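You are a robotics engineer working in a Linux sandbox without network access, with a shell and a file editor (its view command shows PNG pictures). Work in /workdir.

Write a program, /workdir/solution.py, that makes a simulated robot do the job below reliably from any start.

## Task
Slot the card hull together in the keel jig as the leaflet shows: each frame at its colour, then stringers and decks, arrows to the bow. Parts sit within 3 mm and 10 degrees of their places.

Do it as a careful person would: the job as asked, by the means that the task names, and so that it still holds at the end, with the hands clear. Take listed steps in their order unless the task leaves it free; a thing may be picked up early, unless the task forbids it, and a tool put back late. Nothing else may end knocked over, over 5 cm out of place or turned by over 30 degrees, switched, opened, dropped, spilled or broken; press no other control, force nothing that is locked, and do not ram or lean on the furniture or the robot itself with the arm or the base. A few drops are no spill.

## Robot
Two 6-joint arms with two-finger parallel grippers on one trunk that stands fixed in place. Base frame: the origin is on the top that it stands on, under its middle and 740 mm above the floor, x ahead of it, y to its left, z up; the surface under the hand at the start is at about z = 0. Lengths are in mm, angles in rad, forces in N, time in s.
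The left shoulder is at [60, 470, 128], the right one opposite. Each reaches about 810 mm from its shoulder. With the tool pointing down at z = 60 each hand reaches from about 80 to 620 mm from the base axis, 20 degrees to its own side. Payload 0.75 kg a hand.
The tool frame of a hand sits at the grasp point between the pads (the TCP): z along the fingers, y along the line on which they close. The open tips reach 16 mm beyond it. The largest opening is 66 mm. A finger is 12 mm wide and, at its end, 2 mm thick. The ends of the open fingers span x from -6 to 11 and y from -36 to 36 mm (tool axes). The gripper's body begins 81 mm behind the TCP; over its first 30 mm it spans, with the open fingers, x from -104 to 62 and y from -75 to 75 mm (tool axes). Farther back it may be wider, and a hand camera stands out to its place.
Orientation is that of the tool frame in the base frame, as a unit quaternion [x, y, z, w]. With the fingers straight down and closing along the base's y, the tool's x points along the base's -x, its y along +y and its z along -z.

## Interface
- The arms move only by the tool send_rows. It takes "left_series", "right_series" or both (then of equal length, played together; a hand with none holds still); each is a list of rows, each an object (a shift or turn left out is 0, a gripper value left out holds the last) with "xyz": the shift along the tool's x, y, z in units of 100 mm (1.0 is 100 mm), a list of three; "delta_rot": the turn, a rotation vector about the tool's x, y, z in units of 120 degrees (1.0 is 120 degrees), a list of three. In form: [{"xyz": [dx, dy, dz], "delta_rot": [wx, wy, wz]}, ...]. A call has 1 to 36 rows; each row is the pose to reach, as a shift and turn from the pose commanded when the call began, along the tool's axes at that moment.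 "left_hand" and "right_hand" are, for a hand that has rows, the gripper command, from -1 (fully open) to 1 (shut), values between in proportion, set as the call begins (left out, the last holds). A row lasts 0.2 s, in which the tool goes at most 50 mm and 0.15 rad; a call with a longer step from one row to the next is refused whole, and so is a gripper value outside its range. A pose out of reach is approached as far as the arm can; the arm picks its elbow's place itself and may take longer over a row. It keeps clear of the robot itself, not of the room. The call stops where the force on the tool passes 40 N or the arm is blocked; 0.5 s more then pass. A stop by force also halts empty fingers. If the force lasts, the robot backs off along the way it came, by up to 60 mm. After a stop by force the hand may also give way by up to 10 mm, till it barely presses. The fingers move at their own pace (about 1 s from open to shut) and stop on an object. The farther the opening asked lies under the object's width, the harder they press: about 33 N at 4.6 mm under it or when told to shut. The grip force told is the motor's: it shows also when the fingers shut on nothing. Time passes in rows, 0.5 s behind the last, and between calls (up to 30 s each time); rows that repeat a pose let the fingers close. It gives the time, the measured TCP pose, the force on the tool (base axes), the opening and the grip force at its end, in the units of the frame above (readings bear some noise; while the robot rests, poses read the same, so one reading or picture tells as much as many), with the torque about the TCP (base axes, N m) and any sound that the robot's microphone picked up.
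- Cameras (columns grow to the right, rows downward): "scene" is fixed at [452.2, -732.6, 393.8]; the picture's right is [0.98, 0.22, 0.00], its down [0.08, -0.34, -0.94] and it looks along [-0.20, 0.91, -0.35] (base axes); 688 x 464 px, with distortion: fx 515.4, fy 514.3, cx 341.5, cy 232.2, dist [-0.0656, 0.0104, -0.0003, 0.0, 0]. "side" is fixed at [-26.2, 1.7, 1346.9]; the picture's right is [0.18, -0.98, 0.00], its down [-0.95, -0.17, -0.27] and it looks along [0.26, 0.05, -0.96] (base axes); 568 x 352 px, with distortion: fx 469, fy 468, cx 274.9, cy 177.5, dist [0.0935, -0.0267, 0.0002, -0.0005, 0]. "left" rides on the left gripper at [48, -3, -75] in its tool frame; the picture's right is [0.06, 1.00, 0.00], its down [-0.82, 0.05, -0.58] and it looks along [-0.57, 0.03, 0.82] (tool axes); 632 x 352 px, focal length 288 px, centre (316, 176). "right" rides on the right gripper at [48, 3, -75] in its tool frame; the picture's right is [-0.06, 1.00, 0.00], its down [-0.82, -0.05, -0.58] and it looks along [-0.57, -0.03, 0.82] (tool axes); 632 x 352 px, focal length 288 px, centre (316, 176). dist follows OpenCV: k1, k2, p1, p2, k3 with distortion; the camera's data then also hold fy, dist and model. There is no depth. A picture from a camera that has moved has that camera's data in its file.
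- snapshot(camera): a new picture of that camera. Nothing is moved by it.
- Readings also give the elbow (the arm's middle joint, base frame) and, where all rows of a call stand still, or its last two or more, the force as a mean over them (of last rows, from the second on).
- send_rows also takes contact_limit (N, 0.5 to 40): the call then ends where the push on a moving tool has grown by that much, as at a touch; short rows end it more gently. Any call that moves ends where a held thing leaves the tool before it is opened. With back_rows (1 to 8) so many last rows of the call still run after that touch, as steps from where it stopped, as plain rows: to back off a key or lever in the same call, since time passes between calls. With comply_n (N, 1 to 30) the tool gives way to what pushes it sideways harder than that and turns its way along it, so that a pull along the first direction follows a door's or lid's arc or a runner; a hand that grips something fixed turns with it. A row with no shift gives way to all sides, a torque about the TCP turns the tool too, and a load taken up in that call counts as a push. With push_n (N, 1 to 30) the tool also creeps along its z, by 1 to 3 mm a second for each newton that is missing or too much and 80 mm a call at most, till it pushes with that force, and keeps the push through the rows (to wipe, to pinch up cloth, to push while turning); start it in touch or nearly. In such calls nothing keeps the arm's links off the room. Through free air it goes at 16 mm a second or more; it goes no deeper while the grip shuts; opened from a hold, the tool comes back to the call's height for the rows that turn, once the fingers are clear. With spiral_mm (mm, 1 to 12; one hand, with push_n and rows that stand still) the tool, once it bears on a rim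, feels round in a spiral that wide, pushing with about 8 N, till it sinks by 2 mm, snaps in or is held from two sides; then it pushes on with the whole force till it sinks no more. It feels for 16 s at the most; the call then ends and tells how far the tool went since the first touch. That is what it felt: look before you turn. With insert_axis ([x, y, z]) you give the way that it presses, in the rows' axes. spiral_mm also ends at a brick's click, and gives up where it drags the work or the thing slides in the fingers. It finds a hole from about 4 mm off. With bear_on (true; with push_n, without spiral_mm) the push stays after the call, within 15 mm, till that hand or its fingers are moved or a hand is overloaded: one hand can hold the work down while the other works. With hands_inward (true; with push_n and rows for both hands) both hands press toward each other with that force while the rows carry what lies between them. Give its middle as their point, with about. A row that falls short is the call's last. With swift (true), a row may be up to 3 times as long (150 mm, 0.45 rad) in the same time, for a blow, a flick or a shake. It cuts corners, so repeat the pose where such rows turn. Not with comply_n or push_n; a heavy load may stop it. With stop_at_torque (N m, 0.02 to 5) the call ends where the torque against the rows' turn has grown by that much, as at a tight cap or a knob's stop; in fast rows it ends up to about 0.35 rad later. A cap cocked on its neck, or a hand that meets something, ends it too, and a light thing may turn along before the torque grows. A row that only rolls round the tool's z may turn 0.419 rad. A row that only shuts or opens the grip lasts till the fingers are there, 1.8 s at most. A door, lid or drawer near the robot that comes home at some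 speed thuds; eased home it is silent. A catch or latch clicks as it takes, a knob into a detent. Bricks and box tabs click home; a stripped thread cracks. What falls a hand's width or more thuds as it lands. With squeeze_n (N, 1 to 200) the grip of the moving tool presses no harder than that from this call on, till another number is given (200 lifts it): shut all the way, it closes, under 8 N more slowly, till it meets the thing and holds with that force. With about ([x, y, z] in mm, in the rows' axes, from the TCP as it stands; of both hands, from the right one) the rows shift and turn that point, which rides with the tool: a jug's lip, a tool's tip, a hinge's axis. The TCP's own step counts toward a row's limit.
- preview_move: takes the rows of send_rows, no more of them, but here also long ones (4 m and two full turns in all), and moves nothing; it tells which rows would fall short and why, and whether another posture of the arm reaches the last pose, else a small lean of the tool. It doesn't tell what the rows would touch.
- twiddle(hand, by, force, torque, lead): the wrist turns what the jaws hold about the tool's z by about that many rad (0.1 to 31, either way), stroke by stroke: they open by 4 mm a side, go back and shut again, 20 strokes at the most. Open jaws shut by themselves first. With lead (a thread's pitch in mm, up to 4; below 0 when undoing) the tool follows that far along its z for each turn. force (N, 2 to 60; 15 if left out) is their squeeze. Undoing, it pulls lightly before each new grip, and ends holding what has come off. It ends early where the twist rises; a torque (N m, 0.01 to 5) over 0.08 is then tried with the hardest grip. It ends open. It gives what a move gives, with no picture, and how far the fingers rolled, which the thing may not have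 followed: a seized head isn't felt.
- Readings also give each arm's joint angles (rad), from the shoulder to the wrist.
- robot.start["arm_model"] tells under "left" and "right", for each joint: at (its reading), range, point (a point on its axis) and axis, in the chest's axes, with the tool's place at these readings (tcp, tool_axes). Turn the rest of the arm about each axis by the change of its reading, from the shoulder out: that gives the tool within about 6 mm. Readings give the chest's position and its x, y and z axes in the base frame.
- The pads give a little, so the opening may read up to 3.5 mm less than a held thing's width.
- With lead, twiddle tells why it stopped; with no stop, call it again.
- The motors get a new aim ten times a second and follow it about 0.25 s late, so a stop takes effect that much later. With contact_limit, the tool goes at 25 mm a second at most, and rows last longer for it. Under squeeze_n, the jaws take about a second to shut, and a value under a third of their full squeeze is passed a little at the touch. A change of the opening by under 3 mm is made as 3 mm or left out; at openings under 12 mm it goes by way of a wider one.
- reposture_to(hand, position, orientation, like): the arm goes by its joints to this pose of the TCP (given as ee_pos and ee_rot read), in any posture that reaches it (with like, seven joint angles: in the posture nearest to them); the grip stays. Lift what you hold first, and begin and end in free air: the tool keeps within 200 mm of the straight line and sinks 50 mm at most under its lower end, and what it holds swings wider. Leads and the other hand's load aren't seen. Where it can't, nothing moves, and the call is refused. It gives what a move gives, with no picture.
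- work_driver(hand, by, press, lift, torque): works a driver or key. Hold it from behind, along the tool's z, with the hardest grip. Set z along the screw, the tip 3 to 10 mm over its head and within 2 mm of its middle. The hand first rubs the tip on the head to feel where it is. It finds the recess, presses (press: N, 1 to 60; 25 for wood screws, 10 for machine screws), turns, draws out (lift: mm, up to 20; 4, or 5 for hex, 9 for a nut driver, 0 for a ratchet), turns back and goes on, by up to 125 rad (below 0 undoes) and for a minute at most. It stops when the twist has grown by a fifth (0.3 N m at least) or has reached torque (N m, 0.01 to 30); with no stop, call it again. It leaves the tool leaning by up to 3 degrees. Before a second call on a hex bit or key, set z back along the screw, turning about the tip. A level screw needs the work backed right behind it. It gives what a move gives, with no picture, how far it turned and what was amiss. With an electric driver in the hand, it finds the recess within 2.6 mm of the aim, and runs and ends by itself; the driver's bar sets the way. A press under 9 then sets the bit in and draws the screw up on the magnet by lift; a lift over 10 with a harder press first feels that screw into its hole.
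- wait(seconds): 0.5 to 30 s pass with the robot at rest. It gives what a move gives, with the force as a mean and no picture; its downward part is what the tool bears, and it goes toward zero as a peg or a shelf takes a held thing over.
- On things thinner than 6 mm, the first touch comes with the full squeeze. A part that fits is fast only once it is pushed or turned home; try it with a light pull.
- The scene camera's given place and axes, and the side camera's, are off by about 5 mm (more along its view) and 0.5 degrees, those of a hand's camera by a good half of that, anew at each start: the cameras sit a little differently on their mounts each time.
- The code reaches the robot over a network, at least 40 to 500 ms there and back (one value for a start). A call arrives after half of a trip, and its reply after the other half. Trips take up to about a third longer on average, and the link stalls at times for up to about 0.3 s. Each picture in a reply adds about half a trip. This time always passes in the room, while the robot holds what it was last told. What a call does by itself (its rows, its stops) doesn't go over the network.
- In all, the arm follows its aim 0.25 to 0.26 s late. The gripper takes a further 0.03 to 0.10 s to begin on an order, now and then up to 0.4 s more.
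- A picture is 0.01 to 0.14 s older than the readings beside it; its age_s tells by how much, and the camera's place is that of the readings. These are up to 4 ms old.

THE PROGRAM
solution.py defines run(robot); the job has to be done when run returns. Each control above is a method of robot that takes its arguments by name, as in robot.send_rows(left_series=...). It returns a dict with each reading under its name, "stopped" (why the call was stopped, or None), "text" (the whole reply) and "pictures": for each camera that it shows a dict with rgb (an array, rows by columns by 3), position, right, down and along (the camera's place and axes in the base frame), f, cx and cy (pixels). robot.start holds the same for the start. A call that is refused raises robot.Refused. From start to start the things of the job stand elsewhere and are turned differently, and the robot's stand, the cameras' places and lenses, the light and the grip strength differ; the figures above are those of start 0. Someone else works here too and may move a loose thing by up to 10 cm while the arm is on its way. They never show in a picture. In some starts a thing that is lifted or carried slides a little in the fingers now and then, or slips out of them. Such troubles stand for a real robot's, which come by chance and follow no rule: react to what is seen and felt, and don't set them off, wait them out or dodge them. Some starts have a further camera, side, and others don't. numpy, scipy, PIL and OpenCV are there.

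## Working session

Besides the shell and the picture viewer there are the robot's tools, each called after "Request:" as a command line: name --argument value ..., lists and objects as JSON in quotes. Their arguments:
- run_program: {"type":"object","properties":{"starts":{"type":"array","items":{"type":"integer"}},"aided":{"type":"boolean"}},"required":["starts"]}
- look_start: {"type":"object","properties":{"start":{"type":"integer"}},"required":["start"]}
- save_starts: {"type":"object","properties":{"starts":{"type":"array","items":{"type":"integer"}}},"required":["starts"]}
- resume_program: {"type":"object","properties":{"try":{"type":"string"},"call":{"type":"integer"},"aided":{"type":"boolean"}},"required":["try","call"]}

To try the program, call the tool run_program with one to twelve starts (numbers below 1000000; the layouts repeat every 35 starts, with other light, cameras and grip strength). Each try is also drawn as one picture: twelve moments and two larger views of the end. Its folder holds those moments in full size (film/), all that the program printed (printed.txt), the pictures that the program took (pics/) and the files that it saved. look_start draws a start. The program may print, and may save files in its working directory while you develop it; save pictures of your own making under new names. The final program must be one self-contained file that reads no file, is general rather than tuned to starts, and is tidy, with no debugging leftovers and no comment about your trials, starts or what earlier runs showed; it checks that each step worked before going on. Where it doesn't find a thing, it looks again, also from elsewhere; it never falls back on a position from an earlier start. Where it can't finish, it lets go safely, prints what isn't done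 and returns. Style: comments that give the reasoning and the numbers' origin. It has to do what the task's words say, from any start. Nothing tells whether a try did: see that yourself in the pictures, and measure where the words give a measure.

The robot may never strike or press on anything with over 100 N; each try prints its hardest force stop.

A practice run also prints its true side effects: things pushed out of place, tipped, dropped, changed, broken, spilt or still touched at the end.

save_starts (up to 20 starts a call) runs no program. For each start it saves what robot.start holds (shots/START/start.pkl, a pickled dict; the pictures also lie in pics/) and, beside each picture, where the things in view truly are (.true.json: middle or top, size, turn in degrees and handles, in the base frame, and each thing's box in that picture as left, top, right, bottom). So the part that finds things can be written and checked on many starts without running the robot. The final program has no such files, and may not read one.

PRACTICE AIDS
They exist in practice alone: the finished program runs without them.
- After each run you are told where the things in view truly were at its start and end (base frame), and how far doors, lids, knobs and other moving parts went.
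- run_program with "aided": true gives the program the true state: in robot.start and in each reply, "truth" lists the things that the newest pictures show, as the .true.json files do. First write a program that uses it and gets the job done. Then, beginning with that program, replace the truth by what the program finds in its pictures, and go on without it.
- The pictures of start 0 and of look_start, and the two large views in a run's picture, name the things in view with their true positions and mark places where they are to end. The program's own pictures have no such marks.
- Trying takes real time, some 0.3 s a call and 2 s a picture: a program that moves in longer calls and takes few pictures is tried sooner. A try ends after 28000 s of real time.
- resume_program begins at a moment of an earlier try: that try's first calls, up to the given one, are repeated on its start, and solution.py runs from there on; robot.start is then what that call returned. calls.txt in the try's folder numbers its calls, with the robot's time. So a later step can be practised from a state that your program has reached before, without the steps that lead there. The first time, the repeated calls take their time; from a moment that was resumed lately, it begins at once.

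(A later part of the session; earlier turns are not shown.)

```bash
cd /workdir; cat src/c_view.py src/d_world.py
```

```text
# ---------------------------------------------------------------- pictures

NEAR = 8.0  # nothing nearer to a camera is drawn
# From the logarithms of red, green and blue to brightness and two hues. A shadow changes only the first.
HUES = np.array([[1, 1, 1], [1, -1, 0], [1, 1, -2]]) / np.sqrt([[3], [2], [6]])


def hues_of(rgb):
    return (np.log(np.add(rgb, 10.0)) @ HUES.T).astype(np.float32)


def cut_near(corners):
    kept = []
    for a, b in zip(corners, np.roll(corners, -1, 0)):
        if a[2] >= NEAR:
            kept.append(a)
        if (a[2] >= NEAR) != (b[2] >= NEAR):
            kept.append(a + (b - a) * (NEAR - a[2]) / (b[2] - a[2]))
    return np.array(kept)


def sample(image, pixels):
    return cv2.remap(image, pixels.astype(np.float32), None, cv2.INTER_LINEAR, borderMode=cv2.BORDER_REPLICATE)


class Picture:
    """A picture freed from its lens's distortion."""

    def __init__(self, data):
        self.focal, self.centre = data['f'], np.array([data['cx'], data['cy']]) - 0.5
        self.read = pose(from_quaternion(quaternion(np.array([data['right'], data['down'], data['along']]).T)),
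                         data['position'])
        self.rgb = np.ascontiguousarray(data['rgb'])
        if data.get('dist') is not None:
            lens, ideal = (np.array([[self.focal, 0, self.centre[0]], [0, fy, self.centre[1]], [0, 0, 1]])
                           for fy in (data.get('fy', self.focal), self.focal))
            self.rgb = cv2.undistort(self.rgb, lens, np.array(data['dist'], float), None, ideal)
        self.size = np.array(self.rgb.shape[1::-1])
        self.smooth = cv2.GaussianBlur(self.rgb.astype(np.float32), (0, 0), 0.6)
        self.hues = hues_of(self.smooth)

    def pixels(self, points):
        return self.focal * points[..., :2] / np.maximum(points[..., 2:], NEAR) + self.centre

    def slopes(self, points, normals):
        """How far the pictures of points move along the normals under a twist in the camera's axes."""
        j = self.focal / points[:, 2:] * np.c_[normals, -np.sum(normals * points[:, :2], 1) / points[:, 2]]
        return np.c_[j, np.cross(points, j)]

    def steps(self, pixels, normals, expected, reach):
        """The four likeliest steps of colour within reach along each normal: offsets and weights.

        expected holds the step that the model predicts, or zeros where it can't tell.
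        """
        t = np.arange(-reach - 1, reach + 1.01, 0.5)
        line = pixels[:, None] + t[:, None] * normals[:, None]
        beside = (normals[:, ::-1] * (1.2, -1.2))[:, None]
        colour = sum(sample(self.smooth, line + k * beside) for k in (-1, 0, 1)) / 3
        rise = colour[:, 4:] - colour[:, :-4]
        # Hue counts for more than brightness, which shadows change too.
        relative = rise / (cv2.blur(colour, (9, 1))[:, 2:-2] + 10) @ HUES.T * (0.5, 1.5, 1.5)
        expected = expected * (0.3, 1.5, 1.5)
        size, wanted = norm(relative, axis=2), norm(expected, axis=1, keepdims=True)
        likeness = np.einsum('nsk,nk->ns', relative, expected) / np.maximum(size * wanted, 1e-9)
        weight = np.where(wanted > 0.2, np.clip(1.2 * likeness + 0.3, 0, 1), 0.5) * size**2 / (size**2 + 0.12**2)
        height = norm(rise @ HUES.T * (0.7, 1.3, 1.3), axis=2)
        a, b, c = height[:, :-2], height[:, 1:-1], height[:, 2:]
        weight = np.where((b >= a) & (b > c), weight[:, 1:-1], 0)
        offset = t[3:-3] + np.clip(0.25 * (a - c) / np.minimum(a - 2 * b + c, -1e-9), -0.5, 0.5)
        best = np.argsort(-weight, 1)[:, :4]
        return np.take_along_axis(offset, best, 1), np.take_along_axis(weight, best, 1)


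def match(offsets, weights, width):
    """Shares each model edge out among the steps near it. Gives where it is drawn to, and how firmly."""
    share = weights * np.exp(-0.5 * (offsets / width) ** 2)
    total = share.sum(1)
    return (share * offsets).sum(1) / np.maximum(total, 1e-9), total / (total + 0.15)


class Drawing:
    """What a camera would see of some shapes: the face and its nearness (1 / depth) at each pixel."""

    def __init__(self, picture, camera, items):
        self.picture = picture
        self.items = [(shape, inv(camera) @ place) for shape, place in items]
        self.firsts = np.cumsum([0] + [len(shape.faces) for shape, _ in items])
        self.face = np.full(picture.size[::-1], -1, np.int32)
        self.near = np.zeros(picture.size[::-1], np.float32)
        for first, (shape, place) in zip(self.firsts, self.items):
            self.draw(first, shape, place)
        # The last entry of each table stands for the pixels that show nothing.
        lit = [shape.colours * (0.6 + 0.4 * np.clip(shape.normals @ place[2, :3], -0.3, 1))[:, None] for shape, place in items]
        self.hues = hues_of(np.vstack(lit + [(0, 0, 0)]))
        self.paints = np.array([paint for shape, _ in items for paint in shape.paints] + ['none'])
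        self.owner = np.r_[np.repeat(np.arange(len(items)), np.diff(self.firsts)), -1]

    def draw(self, first, shape, place):
        picture, heads = self.picture, shape.cuts[:-1]
        corners, normals = carry(place, shape.corners), shape.normals @ place[:3, :3].T
        planes, pixels = np.sum(normals * corners[heads], 1), picture.pixels(corners)
        nearest, farthest = np.minimum.reduceat(corners[:, 2], heads), np.maximum.reduceat(corners[:, 2], heads)
        inside = ((np.maximum.reduceat(pixels, heads) > 0) & (np.minimum.reduceat(pixels, heads) < picture.size)).all(1)
        xs, ys = (((np.arange(n) - c) / picture.focal).astype(np.float32) for n, c in zip(picture.size, picture.centre))
        for k in np.flatnonzero((planes < -0.5) & (farthest > NEAR) & (inside | (nearest < NEAR))):
            own = slice(*shape.cuts[k:k + 2])
            outline = pixels[own] if nearest[k] >= NEAR else picture.pixels(cut_near(corners[own]))
            x0, y0 = np.maximum(outline.min(0), 0).astype(int)
            x1, y1 = np.minimum(outline.max(0) + 2, picture.size).astype(int)
            if x1 <= x0 or y1 <= y0:
                continue
            mask = np.zeros((y1 - y0, x1 - x0), np.uint8)
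            cv2.fillPoly(mask, [np.round((outline - (x0, y0)) * 16).astype(np.int32)], 1, shift=4)
            a, b, c = (normals[k] / (planes[k] + shape.lifts[k])).tolist()
            near = np.minimum(a * xs[x0:x1] + (b * ys[y0:y1, None] + c), 1 / max(float(nearest[k]) - 2, NEAR))
            mask = mask.view(bool) & (near > self.near[y0:y1, x0:x1])
            np.copyto(self.near[y0:y1, x0:x1], near, where=mask)
            self.face[y0:y1, x0:x1][mask] = first + k

    def surface(self, pitch):
        """Pixels on a grid that show a known paint: their faces, and their points in the camera's axes."""
        rows, columns = np.nonzero((self.paints != 'none')[self.face[::pitch, ::pitch]])
        rows, columns = rows * pitch, columns * pitch
        rays = np.c_[(np.c_[columns, rows] - self.picture.centre) / self.picture.focal, np.ones(len(rows))]
        return self.face[rows, columns], rays / self.near[rows, columns, None]

    def edges(self, index, pitch=5.0):
        """Points on the visible edges of one item: in its own axes, as pixels, with the edges' normals
        in the picture, the steps of colour to expect there and the number of points on the same edge."""
        (shape, place), picture = self.items[index], self.picture
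        a, b = carry(place, shape.starts), carry(place, shape.ends)
        normals = shape.normals[shape.between]
        facing = np.sum(normals @ place[:3, :3].T * a[:, None], 2) < 0
        marked = (np.sum(normals[:, 0] * normals[:, 1], 1) < 0.8) | (shape.between[:, 0] == shape.between[:, 1])
        shown = np.flatnonzero(((facing[:, 0] != facing[:, 1]) | (facing[:, 0] & marked))
                               & (np.maximum(a[:, 2], b[:, 2]) > NEAR))
        a, b = a[shown], b[shown]
        depth = b[:, 2:] - a[:, 2:]
        cut = a + (b - a) * (NEAR - a[:, 2:]) / np.where(np.abs(depth) < 1e-9, 1e-9, depth)
        a, b = np.where(a[:, 2:] < NEAR, cut, a), np.where(b[:, 2:] < NEAR, cut, b)
        start, run = picture.pixels(a), picture.pixels(b) - picture.pixels(a)
        length = norm(run, axis=1)
        count = np.where(length < 3.5, 0, np.maximum(1, (length - 2) // pitch)).astype(int)
        i = np.repeat(np.arange(len(shown)), count)
        along = (np.arange(len(i)) - np.repeat(np.cumsum(count) - count, count) + 0.5) / count[i]
        pixels = start[i] + run[i] * along[:, None]
        inside = ((pixels > 3) & (pixels < picture.size - 4)).all(1)
        i, along, pixels = i[inside], along[inside], pixels[inside]
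        across = run[i, ::-1] * (-1, 1) / length[i, None]
        along = along / b[i, 2] / (along / b[i, 2] + (1 - along) / a[i, 2])  # from the picture into space
        points = a[i] + (b - a)[i] * along[:, None]
        # An edge shows if one of its own faces lies beside it, and nothing nearer on the other side.
        sides = [tuple(np.round(pixels + k * across).astype(int).T[::-1]) for k in (-1.6, 1.6)]
        left, right = (self.face[side] for side in sides)
        own = [(shape.between[shown[i]] + self.firsts[index] == face[:, None]).any(1) for face in (left, right)]
        behind = [self.near[side] < 1 / (0.97 * points[:, 2] - 2) for side in sides]
        seen = (left != right) & (own[0] | own[1]) & (own[0] | behind[0]) & (own[1] | behind[1])
        told = (self.paints[left] != 'none') & (self.paints[right] != 'none') & (self.paints[left] != self.paints[right])
        expected = (self.hues[right] - self.hues[left]) * told[:, None]
        fellows = np.bincount(i[seen], minlength=len(shown))[i]
        return [v[seen] for v in (carry(inv(place), points), pixels, across, expected, fellows)]


# ---------------------------------------------------------------- the filter

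class Body:
    """A shape whose pose the filter keeps: on the bench or, if it has a holder, in that hand or body."""

    def __init__(self, world, name, shape):
        self.world, self.name, self.shape = world, name, shape
        self.index = world.reserve(np.ones(6))
        self.anchor = self.holder = None  # no anchor: its place isn't known
        self.rest = 0.0                   # the height of what it lies on before it is set in

    def put(self, anchor, doubt, about=(0, 0, 0)):
        self.anchor = anchor
        self.world.forget(self.index, spread(0.01, 0.01))
        self.loosen(doubt, about)

    def loosen(self, doubt, about=(0, 0, 0)):
        """Allows that it has shifted, or turned about one of its points, since it was last seen."""
        spreading = adjoint(shift(*about)) * doubt
        self.world.covariance[np.ix_(self.index, self.index)] += spreading @ spreading.T

    def own(self):
        return self.anchor @ nudge(self.world.x[self.index])

    def locate(self):
        """Its pose on the bench, and the twist that each of the filter's states gives that."""
        frame, slopes = self.holder.locate() if self.holder else (np.eye(4), self.world.blank())
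        place = frame @ self.own()
        slopes[:, self.index] = adjoint(place)
        return place, slopes

    @property
    def place(self):
        return self.locate()[0]


class FixedCamera:
    def __init__(self, world, picture):
        self.world, self.read = world, picture.read
        self.index = world.reserve(spread((5, 5, 10), 0.5))  # as far off as the task says

    def camera(self):
        base, slopes = self.world.base()
        place = base @ self.read @ nudge(self.world.x[self.index])
        slopes[:, self.index] = adjoint(place)
        return place, slopes


def climb(score, covariance, random, counts, keep=25):
    """The best twist under a Gaussian prior, by drawing ever closer round the best draws.

    score(twists, stage) rates many twists at once; it should judge more sharply at later stages.
    """
    values, axes = np.linalg.eigh(covariance)
    scale = axes * np.sqrt(np.maximum(values, 0))
    best, scatter = np.zeros((1, 6)), 1.3 * np.eye(6)
    for stage, count in enumerate(counts):
        draws = best[random.integers(len(best), size=count)] + random.normal(size=(count, 6)) @ scatter
        draws[:len(best)] = best
        marks = score(draws @ scale.T, stage) - 0.003 * np.sum(draws**2, 1)
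        best = draws[np.argsort(-marks)[:keep]]
        scatter = 0.5 * np.linalg.cholesky(np.cov(best.T) + 1e-5 * np.eye(6)).T
    return scale @ best[0]


def least_steps(slopes, covariance):
    """The least unlikely steps of the state that bring about each of six twists."""
    gain = covariance @ slopes.T
    return gain @ inv(slopes @ gain + 1e-10 * np.eye(6))


class World:
    """What is known of the bench, the arms and the parts: one state x with its covariance."""

    def __init__(self):
        self.x, self.covariance = np.zeros(0), np.zeros((0, 0))
        self.random = np.random.default_rng(0)
        self.hands, self.parts = [], []
        # The search for the bench starts in the middle of what both arms reach, and is wide.
        self.stand, self.index = shift(350, 50), self.reserve(spread((60, 80, 1), (0.15, 0.15, 4)))
        self.bench = Body(self, 'bench', bench_shape())
        self.bench.put(np.eye(4), np.zeros(6))
        self.edges = []  # what the last fit found of each body in each picture

    def reserve(self, doubt):
        first, count = len(self.x), len(doubt)
        self.x, self.covariance = np.pad(self.x, (0, count)), np.pad(self.covariance, (0, count))
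        index = np.arange(first, first + count)
        self.forget(index, doubt)
        return index

    def forget(self, index, doubt, kept=0.0):
        """Lets states fade to zero, where they have the given doubt; kept is the share that stays."""
        self.x[index] *= kept
        self.covariance[index] *= kept
        self.covariance[:, index] *= kept
        self.unsettle(index, doubt * np.sqrt(1 - kept**2))

    def unsettle(self, index, doubt):
        self.covariance[index, index] += doubt**2

    def blank(self):
        return np.zeros((6, len(self.x)))

    def base(self):
        """The robot's base in the bench frame, and its slopes."""
        slopes = self.blank()
        slopes[:, self.index] = -np.eye(6)
        return inv(self.stand @ nudge(self.x[self.index])), slopes

    def bodies(self):
        return [self.bench] + [part for part in self.parts if part.anchor is not None]

    def screens(self, viewer):
        return [item for hand in self.hands for item in hand.screens(hand is not viewer)]

    def draw(self, picture, viewer, extra=(), without=()):
        items = [(body.shape, body.place) for body in self.bodies() if body not in without]
        return Drawing(picture, viewer.camera()[0], list(extra) + items + self.screens(viewer))

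    def relative(self, body, camera):
        """A body's pose in a camera's axes, and the slopes of that."""
        (place, slopes), back = body.locate(), inv(camera[0])
        return back @ place, adjoint(back) @ (slopes - camera[1])

    def lock(self, picture, viewer):
        """Brings the model roughly onto a picture that it is far from, by the hues of whole faces."""
        camera = viewer.camera()
        drawing = Drawing(picture, camera[0], [(body.shape, body.place) for body in self.bodies()])
        faces, points = drawing.surface(4)
        # The table's far reaches are left out: the model knows nothing of what stands there.
        near = (np.abs(carry(camera[0], points)[:, :2] + (25, 0)) < (215, 400)).all(1)
        chosen = self.random.permutation(np.flatnonzero(near))[:700]
        if len(chosen) < 100:
            return
        points, wanted = points[chosen].astype(np.float32), (drawing.hues[faces[chosen]] * (0.3, 1, 1)).astype(np.float32)
        free = (Drawing(picture, camera[0], self.screens(viewer)).face < 0).astype(np.float32)[..., None]
        free[[0, -1]] = free[:, [0, -1]] = 0
        blurs = (7, 5, 3.5, 2.5, 2, 1.5, 1.5)
        layers = {b: cv2.GaussianBlur(np.dstack([picture.hues * np.float32((0.3, 1, 1)) * free, free]), (0, 0), b)
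                  for b in set(blurs)}

        def likeness(twists, stage):
            v, w = (part[:, None].astype(np.float32) for part in (twists[:, :3], twists[:, 3:]))
            step = v + np.cross(w, points)
            seen = sample(layers[blurs[stage]], picture.pixels(points + step + np.cross(w, step) / 2))
            weight = seen[..., 3:]
            seen, total = seen[..., :3] / np.maximum(weight, 0.05), weight.sum(1, keepdims=True) + 1
            a, b = (c - np.sum(weight * c, 1, keepdims=True) / total for c in (seen, wanted))
            ab, aa, bb = (np.sum(weight * c, (1, 2)) for c in (a * b, a * a, b * b))
            return ab / np.sqrt(aa * bb + 1e-6) * np.minimum(1, total.ravel() / 250)

        slopes = self.relative(self.bench, camera)[1]
        twist = climb(likeness, slopes @ self.covariance @ slopes.T, self.random, (1500, 600, 400, 400, 300, 300, 300))
        self.x += least_steps(slopes, self.covariance) @ twist

    def measure(self, views, bodies, covariance, widest):
        """Seeks steps of colour across the model's edges, each body's as far as it is in doubt."""
        found = []
        for picture, viewer in views:
            drawing, camera = self.draw(picture, viewer), viewer.camera()
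            for index, body in enumerate(self.bodies()):
                if body not in bodies or not len(body.shape.edges) or not len((edges := drawing.edges(index))[0]):
                    continue
                points, pixels, normals, expected, fellows = edges
                place, slopes = self.relative(body, camera)
                rows = picture.slopes(carry(place, points), normals)
                doubt = np.sqrt(np.sum(rows @ (slopes @ covariance @ slopes.T) * rows, 1))
                reach = int(np.clip(3 * np.percentile(doubt, 80) + 3, 3, widest))
                offsets, weights = picture.steps(pixels, normals, expected, reach)
                # Points on one edge share its error in the model, so many count little more than a few.
                found.append(dict(picture=picture, viewer=viewer, body=body, points=points, pixels=pixels,
                                  normals=normals, offsets=offsets, weights=weights, worth=1 / (1 + fellows / 10),
                                  rows=rows, slopes=slopes, doubt=doubt))
        return found

    def search(self, found, covariance):
        """Moves the first body, and all that goes with it, to where most edges meet a step."""
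        if sum(len(f['rows']) for f in found) < 8:
            return
        lead = found[0]['slopes']
        steps = least_steps(lead, covariance)
        rows = np.vstack([f['rows'] @ (f['slopes'] @ steps) for f in found]).astype(np.float32)
        offsets, weights, worth, doubt = (np.concatenate([f[key] for f in found]).astype(np.float32)
                                          for key in ('offsets', 'weights', 'worth', 'doubt'))
        some = self.random.choice(len(rows), min(len(rows), 250), replace=False, p=worth / worth.sum())
        rows, offsets, weights = rows[some], offsets[some].T, weights[some].T
        widths = np.geomspace(np.clip(0.5 * np.median(doubt), 1, 3), 0.8, 5).tolist()

        def met(twists, stage):
            moved = twists.astype(np.float32) @ rows.T
            return np.max([w / (1 + ((o - moved) / widths[stage]) ** 2) for o, w in zip(offsets, weights)], 0).mean(1)

        self.x += steps @ climb(met, lead @ covariance @ lead.T, self.random, (1200, 500, 300, 300, 300))

    def refine(self, found, prior, widths):
        """Gauss-Newton steps on the edges and the prior. Gives the covariance that results."""
        known = information = inv(self.covariance)
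        for width in widths:
            information, pull = known.copy(), known @ (prior - self.x)
            for f in found:
                place, slopes = self.relative(f['body'], f['viewer'].camera())
                points = carry(place, f['points'])
                gone = np.sum((f['picture'].pixels(points) - f['pixels']) * f['normals'], 1)
                miss, firm = match(f['offsets'] - gone[:, None], f['weights'], width)
                f['support'] = np.average(firm, weights=f['worth'])
                rows = f['picture'].slopes(points, f['normals'])
                weighted = rows.T * firm * f['worth'] / width**2
                information += slopes.T @ (weighted @ rows) @ slopes
                pull += slopes.T @ (weighted @ miss)
            self.x += solve(information, pull)
        return inv(information)

    def fit(self, views, doubtful, far):
        """Moves the state onto some pictures. Gives the covariance that goes with it, and the edges."""
        prior, covariance, fixed = self.x.copy(), self.covariance, []
        steady = [body for body in self.bodies() if body not in doubtful and body.holder is None]
        for picture, viewer in views:
            if far:
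                self.lock(picture, viewer)
                slopes = self.relative(self.bench, viewer.camera())[1]
                covariance = inv(inv(covariance) + slopes.T @ np.diag(spread(6, 1) ** -2) @ slopes)
            found = self.measure([(picture, viewer)], steady, covariance, 14)
            self.search(found, covariance)
            fixed += self.measure([(picture, viewer)], steady, covariance, 5) if far else found
            covariance = self.refine(fixed, prior, (1.5, 1.5, 1, 1))
        # The doubtful bodies are sought one by one, once the rest is in place, in all pictures at once.
        for body in doubtful:
            riders = [rider for rider in self.bodies() if rider.holder is body and rider not in doubtful]
            self.search(self.measure(views, [body] + riders, covariance, 24), covariance)
        found = self.measure(views, self.bodies(), covariance, 4)
        return self.refine(found, prior, (1.5, 1.2, 1, 0.8, 0.8, 0.8)), found

    def support(self, body, fewest=12, unseen=0.0):
        """The share of a body's edge points that the last fit bore out, in the picture that did it worst."""
        return min([f['support'] for f in self.edges if f['body'] is body and len(f['rows']) >= fewest], default=unseen)

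    def see(self, views, doubtful=(), far=False):
        """Takes pictures in, each with its viewer, and tells if they fitted.

        A true fit bears out 55 to 80 % of the edges and a false one under half, so a poor fit is tried
        again from farther off and the best is kept. A glimpse of the bench is too little to judge by.
        """
        prior, fits = self.x, []
        for attempt in range(4):
            self.x = prior.copy()
            covariance, self.edges = self.fit(views, doubtful, far or attempt > 1)
            fits.append((self.support(self.bench, 80, unseen=0.0 if attempt else 1.0), self.x, covariance, self.edges))
            if fits[-1][0] > 0.55:
                break
        support, self.x, covariance, self.edges = max(fits, key=lambda fit: fit[0])
        if support < 0.35:
            self.x = prior
            return False
        self.covariance = (covariance + covariance.T) / 2
        return True

    def seek(self, views, part, guesses, about=(0, 0, 0), least=0.42, enough=0.55, also=()):
        """Fits a part from guesses at its pose, each with its doubt, and tells if the best one is borne out.

        Wrong fits reach a support of about 0.35. The first fit that has enough of it is taken.
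        """
        fits = [(least, part.anchor, self.x, self.covariance)]  # as it was
        for guess, doubt in guesses:
            self.x, self.covariance = fits[0][2].copy(), fits[0][3].copy()
            part.put(guess, doubt, about)
            merit = self.see(views, [*also, part]) * self.support(part)
            if merit > fits[0][0]:
                fits.append((merit, guess, self.x, self.covariance))
            if merit > enough:
                break
        _, part.anchor, self.x, self.covariance = max(fits, key=lambda fit: fit[0])
        return len(fits) > 1
```

```bash
cd /workdir; cat src/e_hand.py src/f_room.py src/g_rig.py
```

```text
# ---------------------------------------------------------------- the arms

JOINTS = [0, 1, 3, 4, 5, 6]  # the third of the seven readings is no joint
WRIST = 200.0                # from the wrist's axes to the TCP
WANDER = spread(1.5, 0.4)    # what the joints' zero errors leave unexplained of a hand's pose


class Chain:
    """An arm's joints, from the robot's own description of them."""

    def __init__(self, model, chest):
        self.zero, self.limits = np.array(model['at'])[JOINTS], np.array(model['range'])[JOINTS]
        self.points, axes = carry(chest, np.array(model['point'])[JOINTS]), np.array(model['axis'])[JOINTS] @ chest[:3, :3].T
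        self.axes = axes / norm(axes, axis=1, keepdims=True)
        self.tool = chest @ pose(from_quaternion(quaternion(np.array(model['tool_axes']).T)), model['tcp'])

    def forward(self, q):
        """The tool's pose, and the joints' places and axes."""
        m, places, axes = np.eye(4), [], []
        for point, axis, angle in zip(self.points, self.axes, q - self.zero):
            places.append(m[:3, :3] @ point + m[:3, 3])
            axes.append(m[:3, :3] @ axis)
            r = rotation(axis * angle)
            m = m @ pose(r, point - r @ point)
        return m @ self.tool, np.array(places), np.array(axes)

    def inverse(self, goal, q):
        """The joints for a pose, on from those given; None if it is out of reach."""
        for _ in range(25):
            now, places, axes = self.forward(q)
            miss = difference(now, goal)
            if norm(miss[:3]) < 0.02 and norm(miss[3:]) < 1e-4:
                return q
            step = solve(np.vstack([np.cross(axes, now[:3, 3] - places).T, axes.T]) + 1e-9 * np.eye(6), miss)
            q = q + step * min(1, 0.5 / np.abs(step).max())
            if q[2] < self.limits[2, 0]:
                break
        return None

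    def reach(self, goal):
        """The joints for a pose, with the elbow up and the wrist unwound; None if it is out of reach."""
        q, wrist = self.zero.copy(), carry(goal, (0, 0, -WRIST)) - self.points[0]
        now = self.tool[:3, 3] - self.points[0]
        q[0] += np.arctan2(np.cross(now, wrist) @ self.axes[0], now[:2] @ wrist[:2])
        tool, _, axes = self.forward(q)
        q[5] += np.radians(heading(goal @ inv(tool))) * np.sign(axes[5, 2])
        q = self.inverse(goal, q)
        return None if q is None else (q + np.pi) % (2 * np.pi) - np.pi

    def play(self, q):
        """The middle and the half-width of the band in which friction holds each joint off its command.

        Measured by moving the joints to and fro. The shoulder's band grows with the lever it carries.
        """
        tool, places, axes = self.forward(q)
        lever = -np.cross(axes[1], tool[:3, 3] - places[1])[2]
        return (np.array([0, 0.053 * (lever - 70), 7.3, 0, 0, 0]) / 1000,
                np.array([2.3, 6 + 0.028 * lever, 8.5, 3.1, 4.4, 2.8]) / 1000)

    def room(self, q):
        """How far the nearest joint is from its stop, or the wrist or the elbow from being nearly straight."""
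        return min(np.min(q - self.limits[:, 0]), np.min(self.limits[:, 1] - q), q[4] - 0.15, q[2] - 0.15)


def mount_from_fingers(picture, mount, opening):
    """The camera's pose in the tool frame, from the outline of the open fingers against the bench."""
    lines = [np.linspace(a, b, 4 + int(norm(np.subtract(a, b)) / 2.5)) + (0, opening / 2, 0) for a, b in FINGER_EDGES]
    lines += [line[::-1] * (1, -1, 1) for line in lines]

    def outline(camera):
        pixels = [picture.pixels(carry(inv(camera), line)) for line in lines]
        runs = [(u[-1] - u[0]) / norm(u[-1] - u[0]) for u in pixels]
        normals = [np.tile((-run[1], run[0]), (len(u), 1)) for run, u in zip(runs, pixels)]
        return carry(inv(camera), np.vstack(lines)), np.vstack(pixels), np.vstack(normals)

    # First a grid of shifts, four times as wide as the mounts scatter: it gets brighter across the outline.
    light = cv2.GaussianBlur(np.log(picture.smooth.max(2) + 15), (0, 0), 1.5)
    slope = np.dstack([cv2.Sobel(light, -1, 1, 0), cv2.Sobel(light, -1, 0, 1)]) / 8
    points, _, normals = outline(mount)
    shifts = np.array(list(itertools.product(np.linspace(-8, 8, 23), np.linspace(-8, 8, 23), np.linspace(-14, 14, 21))))
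    marks = np.tanh(np.sum(sample(slope, picture.pixels(points - shifts[:, None])) * normals, 2) / 0.08).mean(1)
    error = np.r_[shifts[marks.argmax()], 0, 0, 0]
    known = np.diag(spread((2, 2, 4), 0.2) ** -2)
    for width in (3, 2, 1.5, 1, 0.8, 0.8):
        points, pixels, normals = outline(mount @ nudge(error))
        miss, firm = match(*picture.steps(pixels, normals, np.tile((2.0, 0, 0), (len(pixels), 1)), 5), width)
        rows = -picture.slopes(points, normals)
        error += solve(rows.T * firm @ rows + known, rows.T @ (firm * miss) - known @ error)
    return mount @ nudge(error)


class Hand:
    """One arm: where it truly is, by its readings and the filter, and what it was last told."""

    def __init__(self, world, name, start):
        self.world, self.name, self.side = world, name, 1 if name == 'left' else -1
        chest = pose(from_quaternion(quaternion(np.array(start['chest axes']).T)), start['chest position'])
        self.chain = Chain(start['arm_model'][name], chest)
        self.zeros = world.reserve(np.full(6, 0.04))  # they turn the tool by the task's 2 to 6 degrees
        self.wander = world.reserve(WANDER)
        self.fingers, self.gripper = [finger_shape(side) for side in (-1, 1)], gripper_shape()
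        self.sent = self.seen_at = self.cache = None
        self.lag = np.zeros(6)  # what the joints trail by, beyond what play() expects
        self.take(start)
        self.mount = self.told_mount = inv(self.read) @ Picture(start['pictures'][name]).read

    def take(self, reply):
        self.read = pose(from_quaternion(reply[self.name + '_ee_rot']), reply[self.name + '_ee_pos'])
        self.opening = reply[self.name + '_opening']
        # The joint readings come in steps of 1.5 mrad; the pose is read more finely.
        coarse = np.array(reply[self.name + '_joint angles'])[JOINTS]
        fine = self.chain.inverse(self.read, coarse)
        self.q = coarse if fine is None else fine

    def take_picture(self, picture):
        """The joints creep after a move, so the picture's own pose is newer than the last readings."""
        self.read = picture.read @ inv(self.told_mount)
        fine = self.chain.inverse(self.read, self.q)
        self.q = self.q if fine is None else fine

    def age(self):
        """Lets the filter know how far the arm has moved since it last took part in a picture."""
        if self.seen_at is not None:
            gone = difference(self.seen_at, self.read)
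            gone = np.hypot(norm(gone[:3]), 150 * norm(gone[3:]))
            self.world.forget(self.wander, WANDER, min(0.995, np.exp(-0.5 * (gone / 120) ** 2)))
        self.seen_at = self.read

    def locate(self):
        """The tool's pose on the bench, and its slopes."""
        x = self.world.x
        key = np.r_[self.q, x[self.world.index], x[self.zeros], x[self.wander], len(x)].tobytes()
        if self.cache is None or self.cache[0] != key:
            base, slopes = self.world.base()
            tool, places, axes = self.chain.forward(self.q + x[self.zeros])
            tool = base @ tool @ nudge(x[self.wander])
            slopes[:, self.zeros] = adjoint(base) @ np.vstack([np.cross(places, axes).T, axes.T])
            slopes[:, self.wander] = adjoint(tool)
            self.cache = key, tool, slopes
        return self.cache[1], self.cache[2].copy()

    @property
    def tool(self):
        return self.locate()[0]

    def camera(self):
        tool, slopes = self.locate()
        return tool @ self.mount, slopes

    def joints(self, tool, near=None):
        """What the joints must read for the tool to be truly there on the bench; None if they can't."""
        x = self.world.x
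        goal = inv(self.world.base()[0]) @ tool @ inv(nudge(x[self.wander]))
        q = self.chain.reach(goal) if near is None else self.chain.inverse(goal, near + x[self.zeros])
        return None if q is None else q - x[self.zeros]

    def commands(self, path):
        """The poses to command so that the joints, trailing as they do, pass through those of the path.

        A joint that is to move is led by the edge of its band. One that is to stay gets the middle.
        """
        poses, way = [], np.zeros(6)
        for before, q in zip([self.q] + path, path):
            way = np.clip(way + (q - before) / 0.001, -1, 1)
            middle, half = self.chain.play(q)
            poses.append(self.chain.forward(q - middle - self.lag + way * half)[0])
        return poses, np.abs(way) == 1

    def screens(self, whole):
        fingers = [(shape, self.tool @ shift(y=side * self.opening / 2)) for shape, side in zip(self.fingers, (-1, 1))]
        return fingers + [(self.gripper, self.tool)] * whole


# ---------------------------------------------------------------- room to move

# Balls (x, y, z, radius) that hold the fingers, the body with its camera and bracket, and the wrist.
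BALLS = np.array([(0, 0, -25, 45), (0, 42, -100, 42), (0, -42, -100, 42), (-70, 0, -105, 45), (45, 0, -90, 35),
                  (0, 0, -150, 45), (0, 0, -WRIST, 45)], float)
BODY = np.array(list(itertools.product((-104, -20, 62), (-75, 0, 75), (-81,))), float)  # its underside, as in the task
HULL_TOP = 74.0  # the keel's tabs in the jig
KNOB_TOP = 85.0  # the knobs of the seated decks: nothing on the bench is higher
WALL = 558.0     # the wall along the bench's left end, where the table meets it in the pictures


def between(a, b, step=22.0, rounds=0):
    """Poses from a (left out) straight to b; rounds adds whole turns about the vertical."""
    yaw = heading(b @ inv(a)) + 360 * rounds
    lean = rotation_vector((turn(z=-yaw) @ b @ inv(a))[:3, :3])
    count = int(np.ceil(max(norm(b[:3, 3] - a[:3, 3]) / step, np.hypot(np.radians(yaw), norm(lean)) / 0.1, 1)))
    return [pose(turn(z=yaw * t)[:3, :3] @ rotation(lean * t) @ a[:3, :3], a[:3, 3] + (b - a)[:3, 3] * t)
            for t in np.arange(1, count + 1) / count]


def raised(m, by):
    return shift(z=by) @ m


def rocked(tool, x, y, roll):
    """The tool turned about its wrist and rolled about itself, in degrees: the big joints stay."""
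    wrist = carry(tool, (0, 0, -WRIST))
    return shift(*wrist) @ turn(x, y) @ shift(*-wrist) @ tool @ turn(z=roll)


def balls(hand, tool, q):
    """The whole arm as balls on the bench."""
    _, shoulder, elbow = carry(hand.world.base()[0], hand.chain.forward(q)[1][:3])
    links = np.vstack([np.linspace(shoulder, elbow, 5), np.linspace(elbow, carry(tool, (0, 0, -WRIST)), 6)[1:-1]])
    return np.vstack([np.c_[carry(tool, BALLS[:, :3]), BALLS[:, 3]], np.c_[links, np.full(len(links), 45)]])


def balls_of(part, place):
    """A part as a row of balls along its y."""
    low, high = part.shape.corners.min(0), part.shape.corners.max(0)
    middles = np.linspace(low, high, 9) * (0, 1, 0) + (low + high) / 2 * (1, 0, 1)
    return np.c_[carry(place, middles), np.full(9, np.hypot(*(high - low)[::2]) / 2)]


def apart(a, b):
    return np.min(norm(a[:, None, :3] - b[:, :3], axis=2) - a[:, None, 3] - b[:, 3])


def off_wall(balls):
    return np.min(WALL - balls[:, 1] - balls[:, 3])


def aloft(hand, tool, by):
    """The tool raised. Where that would swing the elbow back to the wall, it goes away from the foot too."""
    out = (tool[:3, 3] - carry(hand.world.base()[0], hand.chain.points[0])) * (1, 1, 0)
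    for slant in (0, 0.4, 0.8, 1.2):
        high = shift(*by * (UP + slant * out / norm(out))) @ tool
        # Farther out than 350 the upper arm leans forward.
        if norm(out) > 350 or (q := hand.joints(high)) is None or off_wall(balls(hand, high, q)) > 45:
            break
    return high


def clearance(hand, tool, q, others=()):
    """The least gap from an arm to the bench's things, the wall, the mast, its own foot and other balls."""
    own, base, body = balls(hand, tool, q), hand.world.base()[0], carry(tool, BODY)
    # The hull with 25 to spare all round. Elsewhere the hands only come low over cheeks, 24 high at most.
    over_hull = (np.abs(body[:, :2] - KEEL_SEAT[:2, 3]) < (71, 235)).all(1)
    # The leaflet stands from x = 160 and leans back by 30 degrees; it is 400 wide.
    leaflet = np.maximum((own[:, :3] - (160, 0, 0)) @ (-0.866, 0, 0.5), np.abs(own[:, 1]) - 200) - own[:, 3]
    gaps = [np.min(body[:, 2] - np.where(over_hull, HULL_TOP, 24)) + 10, leaflet.min() + 10, off_wall(own)]
    # The robot's own guard, asked by previews, keeps the body's two wings 30 farther off the foot than the rest.
    foot = np.where((BALLS[:, 1] != 0) & (own[:len(BALLS), 2] < 200), 85, 55)
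    for axis, radius in ((base[:2, 3], 25), (carry(base, hand.chain.points[0])[:2], foot)):
        gaps.append(np.min(norm(own[:len(BALLS), :2] - axis, axis=1) - BALLS[:, 3] - radius))
    return min(gaps + [apart(own, other) for other in others])


def ease(hand, tools, others=()):
    """How well an arm can take all these poses: 1 is ample, 0 not at all."""
    room = air = bend = 1.0
    for tool in tools:
        q = hand.joints(tool)
        if q is None:
            return 0.0
        # 0.36 rad to the stops and 55 mm of air are all that is of use; a fifth or so is the least.
        room = min(room, hand.chain.room(q) / 0.3 - 0.2)
        air = min(air, (clearance(hand, tool, q, others) - 15) / 40)
        # The straighter the elbow, the more force its friction reads as: under 0.8 rad, up to the 40 N stop.
        bend = min(bend, (q[2] - 0.3) / 0.6)
        if min(room, air, bend) < 0.05:
            return 0.0
    return np.sqrt(room * air) * bend**2


def trace(hand, tools, q):
    """The joints along some poses, on from q; None if the arm can't follow them."""
    path = []
    for tool in tools:
        q = hand.joints(tool, q)
        if q is None or hand.chain.room(q) < 0:
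            return None
        path.append(q)
    return path


def route(hand, goal, others):
    """A joint path at height to the goal: straight if that is clear, else by a point on the arm's own side."""
    start, end = hand.tool, hand.joints(goal)
    if end is None:
        return None
    need = min(15, clearance(hand, start, hand.q, others) - 3, clearance(hand, goal, end, others) - 3)
    height = max(start[2, 3], goal[2, 3])
    stops = [carry(hand.world.base()[0], (x, y * hand.side, height + z))
             for z in (0, 60) for x, y in ((260, 180), (320, 260), (240, 80), (300, 380))]
    for stop, rounds in itertools.product([None] + stops, (0, 1, -1)):
        tools = between(start, goal, rounds=rounds)
        if stop is not None:
            half = pose(tools[len(tools) // 2][:3, :3], stop)
            tools = between(start, half) + between(half, goal)
        path = trace(hand, tools, hand.q)
        if path and all(clearance(hand, tool, q, others) >= need for tool, q in zip(tools, path)):
            return path
    return None


def grip(point, facing, lean):
    """The tool with its tips at a point, its camera looking along facing and its fingers leaning that way."""
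    axes = (turn(z=facing) @ turn(y=-lean))[:3, :3] @ DOWN
    return pose(axes, point - axes @ TIP)


def gaze(hand, point, facing, distance, height):
    """The tool with its camera at that distance and height from a point, which shows over the fingers."""
    lean = np.degrees(np.arctan2(distance, height)) - 28  # the camera looks 35 degrees off the fingers
    axes = grip(np.zeros(3), facing, lean)[:3, :3]
    return pose(axes, point + carry(turn(z=facing), (-distance, 0, height)) - axes @ hand.mount[:3, 3])


# ---------------------------------------------------------------- the robot

class Trouble(Exception):
    """A step didn't work."""


class Rig:
    """The robot's calls, with the world kept up to date."""

    def __init__(self, robot):
        self.robot, self.world = robot, World()
        self.hands = self.world.hands = [Hand(self.world, name, robot.start) for name in ('left', 'right')]

    def other(self, hand):
        return self.hands[hand is self.hands[0]]

    def rest_of(self, hand):
        """The other arm and its load, as something to keep clear of."""
        other = self.other(hand)
        return [balls(other, other.tool, other.q)] + [balls_of(p, p.place) for p in self.world.parts if p.holder is other]

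    def call(self, control, **arguments):
        try:
            reply = getattr(self.robot, control)(**arguments)
        except self.robot.Refused as refusal:
            raise Trouble(f'the robot refused a call: {refusal}') from refusal
        for hand in self.hands:
            hand.take(reply)
        return reply

    def anchor(self, hand):
        """Rows count from the commanded pose, which isn't read. This sets it without moving the hand."""
        aim = hand.commands([hand.q])[0][0]
        try:
            self.call('reposture_to', hand=hand.name, position=aim[:3, 3].tolist(),
                      orientation=quaternion(aim[:3, :3]).tolist(), like=np.insert(hand.q, 2, 0).tolist())
        except Trouble:
            aim = hand.read
        hand.sent = aim

    def follow(self, hand, path, opening=None, squeeze=200, step=35.0, free=True):
        """Takes the joints along a path. free tells that the hand touches nothing on the way.

        A joint that turns back has its command jump across its band. Done in one row, that would make it
        overshoot by up to 7 mm, so the jump is spread over rows that are little longer than the path's.
        """
        if hand.sent is None:
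            self.anchor(hand)
        aims, led = hand.commands(path)
        aims = [m for a, b in zip([hand.sent] + aims, aims) for m in between(a, b, 1.3 * step)]
        jaws = {} if opening is None else {hand.name + '_hand': float(np.clip(1 - opening / 33, -1, 1)), 'squeeze_n': squeeze}
        for first in range(0, len(aims), 36):
            steps = [inv(hand.sent) @ aim for aim in aims[first:first + 36]]
            rows = [dict(xyz=(m[:3, 3] / 100).tolist(), delta_rot=(np.degrees(rotation_vector(m[:3, :3])) / 120).tolist())
                    for m in steps]
            reply = self.call('send_rows', **{hand.name + '_series': rows}, **jaws)
            if reply['stopped'] or 'out of reach' in reply['text']:
                hand.sent = None
                raise Trouble(f'the {hand.name} arm stopped: {reply["stopped"] or "out of reach"}')
            hand.sent = hand.sent @ steps[-1]
        if free:  # each call has a scatter of its own, so only a fifth of a miss is put down to the joints
            hand.lag += 0.2 * led * np.clip(hand.q - path[-1], -0.01, 0.01)

    def go(self, hand, *goals, step=22.0, **how):
        """Moves straight from goal to goal."""
        tools = [m for a, b in zip((hand.tool,) + goals, goals) for m in between(a, b, step)]
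        path = trace(hand, tools, hand.q)
        if path is None:
            raise Trouble(f'the {hand.name} arm does not reach')
        self.follow(hand, path + path[-1:], step=step, **how)

    def travel(self, hand, goal, **how):
        path = route(hand, goal, self.rest_of(hand))
        if path is None:
            raise Trouble(f'the {hand.name} arm finds no way')
        self.follow(hand, path + path[-1:], **how)

    def jaws(self, hand, opening, squeeze=200):
        """Opens or shuts the fingers, which take up to 1.4 s, while the arm stays."""
        self.follow(hand, [hand.q] * 6, opening, squeeze, free=False)

    def view(self, hand):
        picture = Picture(self.robot.snapshot(camera=hand.name)['pictures'][hand.name])
        hand.take_picture(picture)
        for each in self.hands:
            each.age()
        return picture, hand

    def look(self, hand):
        """Takes a picture with a hand's camera into the filter."""
        view = self.view(hand)
        if not self.world.see([view]):
            raise Trouble(f'the {hand.name} camera does not make out the bench')
        return view

    def take_stand(self, hand, stands, others=()):
        """Takes an empty hand to the first of some poses that suits the arm and is clear of the others."""
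        others = self.rest_of(hand) + list(others)
        for least, tool in itertools.product((0.75, 0.4, 0.15), stands):
            if tool[2, 3] > KNOB_TOP + 28 and ease(hand, [tool], others) > least:
                if path := route(hand, tool, self.rest_of(hand)):
                    return self.follow(hand, path, 66)
        raise Trouble(f'the {hand.name} arm finds no place to look from')

    def stand_by(self, hand, point, facings, others=()):
        """Has a hand watch a point from the side, from as near as may be to one of the facings."""
        views = sorted(itertools.product(facings, (0, 20, -20, 40, -40), (190, 230, 280, 340, 420), (120, 170)),
                       key=lambda view: abs(view[1]) / 90 + view[2] / 300 + view[3] / 600)
        self.take_stand(hand, [gaze(hand, point, facing + off, *rest) for facing, off, *rest in views], others)

    def overlook(self, hand, point, height, facings=range(-180, 180, 45)):
        """Has a hand look down on a point. It turns as little as it can."""
        now = heading(hand.tool @ pose(DOWN))
        stands = [gaze(hand, point, facing, height * slant, height) for slant in (0.35, 0.7, 0, 1.1)
                  for facing in sorted(facings, key=lambda facing: abs((facing - now + 180) % 360 - 180))]
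        if min(apart(balls(hand, stands[0], hand.q), other) for other in self.rest_of(hand)) < 60:
            self.withdraw(self.other(hand))
        self.take_stand(hand, stands)

    def withdraw(self, hand):
        """Takes an empty hand up and to its own side."""
        point = carry(self.world.base()[0], (260, 300 * hand.side, 200))
        self.take_stand(hand, [grip(point, facing * hand.side, 0) for facing in (-45, 0, -90)])
```

```bash
cd /workdir; cat src/h_find.py src/i_parts.py
```

```text
# ---------------------------------------------------------------- finding parts by colour

def tinted(picture, drawing):
    """The picture's hues, less the light's and the camera's cast, as the bench's known paints show it."""
    known = np.isin(drawing.paints, ('mat', 'wood'))[drawing.face]
    if known.sum() < 500:
        return picture.hues
    return picture.hues - np.median(picture.hues[known] - drawing.hues[drawing.face[known]], 0).astype(np.float32)


def unlike(hues, paint, shades=(1, 0.7)):
    """The squared distance of hues from a paint in the likeliest shade. Strong colours scatter more."""
    wanted = hues_of(np.outer(shades, PAINT[paint]))
    scatter = np.r_[0.45, np.full(2, 0.06 + 0.11 * norm(wanted[0, 1:]))].astype(np.float32)
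    return np.min([np.sum(((hues - shaded) / scatter) ** 2, -1) for shaded in wanted], 0)


def rack_colours(world, views, frames):
    """The frames' colours along the rack, from pictures of it: each colour is given out once."""
    shapes, seen = [frame_shape(colour) for colour in ('red', 'blue')], [[] for _ in RACK_SLOTS]
    for picture, viewer in views:
        # What a slot shows with the narrowest frames in the rack as well as with the widest is its own frame.
        drawings = [world.draw(picture, viewer, [(shape, slot) for slot in RACK_SLOTS], frames) for shape in shapes]
        hues = tinted(picture, drawings[1])
        for k, pixels in enumerate(seen):
            own = np.all([drawing.owner[drawing.face] == k for drawing in drawings], 0)
            pixels.append(hues[cv2.erode(own.astype(np.uint8), np.ones((3, 3))) > 0])
    seen = [np.vstack(pixels) for pixels in seen]
    if min(map(len, seen)) < 20:
        return None
    costs = [[np.log1p(unlike(pixels, colour, (1, 0.7, 0.5, 0.35))).mean() for colour in FRAMES] for pixels in seen]
    return [list(FRAMES)[k] for k in linear_sum_assignment(costs)[1]]


def probes(shape, random):
    """Points on a part's upper faces with the paint that each should show, and points round the part.

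    Each paint gets as many points as it has area, within 12 to 60, so that a knob counts too.
    """
    upper = [k for k, normal in enumerate(shape.normals) if normal[2] > 0.9]
    flat = random.uniform(shape.corners[:, :2].min(0) - 9, shape.corners[:, :2].max(0) + 9, (1500, 2))
    depth = np.array([[cv2.pointPolygonTest(shape.faces[k][:, :2].astype(np.float32), tuple(p), True) for p in flat]
                      for k in upper])
    on = {}
    for i, k in enumerate(upper):
        if shape.paints[k] not in ('none', 'ink'):
            bare = flat[(depth[i] > 0.7) & (depth[i + 1:] < -2).all(0)]
            on[shape.paints[k]] = np.insert(bare[:max(12, min(60, len(bare) // 10))], 2, shape.faces[k][0, 2], 1)
    return on, np.insert(flat[(depth[0] < -2) & (depth[0] > -9)][:60], 2, shape.faces[upper[0]][0, 2], 1)


def spot(world, picture, viewer, part, within):
    """The likeliest pose of a part that stands or lies the right way up, and its score from 0 to 1.

    within(points) tells which places on the bench come into question.
    """
    random, camera = world.random, viewer.camera()[0]
    on, around = probes(part.shape, random)
    drawing = world.draw(picture, viewer, without=[part])
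    hues, hidden = tinted(picture, drawing), drawing.owner[drawing.face] > 0
    hidden[[0, -1]] = hidden[:, [0, -1]] = True
    likes = [np.where(hidden, 0, np.exp(-0.25 * unlike(hues, paint))).astype(np.float32) for paint in on]
    # The main paint must not go on round the part; where that can't be seen, it counts half.
    tests = list(zip(likes, on.values())) + [(np.where(hidden, 0.5, 1 - likes[0]).astype(np.float32), around)]
    inside = tests[0][1]
    rows, columns = np.nonzero(likes[0] > 0.4)
    rays = np.c_[(np.c_[columns, rows] - picture.centre) / picture.focal, np.ones(len(rows))] @ camera[:3, :3].T
    spots = camera[:3, 3] + rays * ((part.rest + inside[0, 2] - camera[2, 3]) / np.minimum(rays[:, 2], -1e-3))[:, None]
    spots = np.unique(np.round(spots[within(spots)] / 3), axis=0) @ (3, 3j, 0)  # the plane as complex numbers
    if len(spots) < 20:
        return None, 0.0

    def share(layer, points):
        flat = at[:, None] + np.exp(1j * yaw)[:, None] * (points @ (1, 1j, 0))
        laid = np.dstack([flat.real, flat.imag, np.broadcast_to(part.rest + points[:, 2], flat.shape)])
        return sample(layer, picture.pixels(carry(inv(camera), laid))).mean(1)

    # Each first guess lays some point of the part on a pixel of its paint, turned any way. The best breed.
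    yaw = random.uniform(-np.pi, np.pi, 6000)
    at = random.choice(spots, len(yaw)) - np.exp(1j * yaw) * random.choice(inside @ (1, 1j, 0), len(yaw))
    for size in (8, 6, 4, 3, 2, 1.5, 1, 0):
        shares = [share(*test) for test in tests]
        score = (shares[0] + shares[-1] - 1) * (0.5 + 0.5 * shares[-2])
        best = np.tile(np.argsort(-score)[:80], 12)
        noise = random.normal(size=(3, len(best))) * size * (np.arange(len(best)) >= 80)
        at, yaw = at[best] + noise[0] + 1j * noise[1], yaw[best] + noise[2] / np.abs(inside[:, :2]).max()
    return shift(at[0].real, at[0].imag, part.rest) @ turn(z=np.degrees(yaw[0])), score.max()


def arrow_contrast(world, view, deck, yaw):
    """How much darker than the deck beside it a picture is where the arrow is, were the deck turned by yaw.

    The arrow gives 0.6 to 1.5 and bare card under 0.15. None if that place doesn't show.
    """
    (picture, viewer), drawing = view, world.draw(*view)
    points = np.array([(x, deck.keys[0, 1] + y, 4) for x in (0, -7, 7) for y in (10, 11.5)])
    pixels = picture.pixels(carry(inv(viewer.camera()[0]) @ deck.place @ deck.spun(yaw), points))
    columns, rows = np.round(pixels).astype(int).T
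    if (pixels < 1).any() or (pixels > picture.size - 2).any():
        return None
    faces = drawing.face[rows, columns]
    if (drawing.owner[faces] != world.bodies().index(deck)).any() or (drawing.paints[faces] == 'block').any():
        return None
    light = np.log(sample(picture.smooth, pixels[None])[0].max(1) + 10).reshape(3, 2).mean(1)
    return light[1:].min() - light[0]


# ---------------------------------------------------------------- the parts

SNUG = spread((0.3, 0.3, 0.1), (1, 1, 1))  # how a part stands in its slot in the rack
LOOSE = spread((4, 4, 0.3), (0.2, 0.2, 3))  # how well spot() tells the pose of a part that lies free


class Part(Body):
    """A part with what the hands must know of it.

    seat     its place in the keel's axes
    entry    the height over the seat at which it first meets something
    throats  the heights at which a mouth ends in its slot: there it can catch
    keys     the points that have to be in line for it to go in
    widths   what the fingers hold, by the axis along which they close
    grips    the tool's poses in its axes, each with a merit from 0 to 1
    """
    squeeze = 200         # the most that the fingers may press, in N: no limit on card held by its faces
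    sways = (2, 3, 4, 4)  # how far it is rocked where it catches, try by try
    leeway = 3.0          # how far it may be beside its seat: the task's measure, which the slots see to
    facings = (90, -90)   # the directions from which the other hand best watches it go in
    spare_grips = ()      # those that are only good for moving it to a shelf

    def __init__(self, world, name, shape, seat, entry, throats, keys, widths, grips):
        super().__init__(world, name, shape)
        self.seat, self.entry, self.throats, self.keys = seat, entry, throats, np.array(keys, float)
        self.widths, self.grips = widths, grips
        self.across = min(widths)  # the axis along which it is held
        self.hint = None           # where it was last made out, while its place isn't known
        self.source = None         # where it was last taken from
        self.shelf = None          # where it is to be set down for the other arm
        world.parts.append(self)

    @property
    def hand(self):
        return self.holder if isinstance(self.holder, Hand) else None

    @property
    def width(self):
        return self.widths[self.across]

    def lose(self):
        self.hint, self.anchor, self.holder = self.place, None, None

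    def pass_to(self, holder, doubt):
        """Leaves it where it is, but has it go with another holder from now on."""
        place, self.holder = self.place, holder
        self.put(inv(holder.locate()[0]) @ place if holder else place, doubt)

    def sliding(self, slack):
        """The doubt of a part between the pads: they keep it square, but in their plane it can slide."""
        square = np.arange(3) == self.across
        return spread(np.where(square, 0.3, slack), np.where(square, slack, 0.5))

    def spun(self, yaw):
        """The turn about the vertical between its keys, in its own axes."""
        middle = shift(*self.keys.mean(0))
        return middle @ turn(z=yaw) @ inv(middle)


    def shelves(self):
        """The places where one arm can set it down for the other."""
        return []


def grips(points, facings, leans, best_lean):
    return [(grip(np.array(point, float), facing, lean), 1 - abs(lean - best_lean) / 100 - abs(point[1]) / 400)
            for point in points for facing in facings for lean in leans]


class Keel(Part):
    """The keel is taken between two slots, and low down, so that it can't swing."""
    facings = (45, -45)

    def __init__(self, world):
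        super().__init__(world, 'keel', keel_shape(), np.eye(4), 18, [13.5], [(0, -205, 0), (0, 174, 0)], {0: 4},
                         grips([(0, y, 32) for y in range(-86, 125, 42)], (90, -90), range(0, 31, 10), 0))


class Frame(Part):
    """A frame is taken 10 deep and beside its middle, where the tips don't meet the keel and its tabs."""

    def __init__(self, world, colour):
        super().__init__(world, colour + ' frame', frame_shape(colour), shift(0, STATIONS[colour], 2), 50, [42, 22],
                         [(0, 0, 0), (0, 0, 24)], {1: 4}, grips([(-13, 0, 40)], (0,), range(15, 36, 5), 20))

    def shelves(self):
        """The rack's empty slots."""
        taken = [part.place[:2, 3] for part in self.world.parts if part.anchor is not None]
        return [slot for slot in RACK_SLOTS if norm(taken - slot[:2, 3], axis=1).min() > 30]


class Stringer(Part):
    """A stringer is taken between two frames."""
    # Lengthwise only the end frames stop it, 2.5 off its seat, and they turn away if it pushes them.
    # So it has to be set by eye, and is started afresh rather than rocked.
    leeway = 1.8
    sways = (0, 0, 0, 1.5, 0, 0, 2)
    facings = (30, -30)

    def __init__(self, world, name, x):
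        super().__init__(world, name + ' stringer', stringer_shape(), shift(x, -44, 36), 16, [12],
                         [(0, -140, 0), (0, 140, 0)], {0: 4},
                         grips([(0, y, 8) for y in range(-84, 85, 42)], (90, -90), range(0, 31, 10), 0))


class Deck(Part):
    """A deck is taken by its knob, across the keel: then the camera sees one of its slots."""
    # That squeezes it in its own plane, where it bears some 20 N but buckles under the full 33.
    squeeze = 14
    # The tabs have no lead across the keel, and a deck that rubs on them drags the hull along in the
    # jig's play. So a fresh start does more than rocking, and that has to be wide.
    sways = (0, 0, 0, 5, 0, 0, 6)

    def __init__(self, world, name):
        _, _, slots, y = DECKS[name]
        knob, leans = [(0, np.mean(slots), 8.5)], range(-30, 31, 10)
        super().__init__(world, name + ' deck', deck_shape(name), shift(0, y, 52), 8, [8], [(0, s, 0) for s in slots],
                         {0: 24, 1: 18}, grips(knob, (90, -90), leans, 0))
        # Close to an arm's foot the gripper may only have room the other way round.
        self.spare_grips = [(grasp, merit - 0.5) for grasp, merit in grips(knob, (0, 180), leans, 0)]

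    def shelves(self):
        """The tops of the emptied rack's cheeks, 22 high, straight ahead of the robot."""
        ahead = carry(self.world.base()[0], (350, 0, 0))[1]
        return [shift(0, y, 22) @ turn(z=yaw) for y in (ahead, ahead + 40, ahead - 40) if abs(y) < 130
                for yaw in (0, 180, 90, -90)]
```

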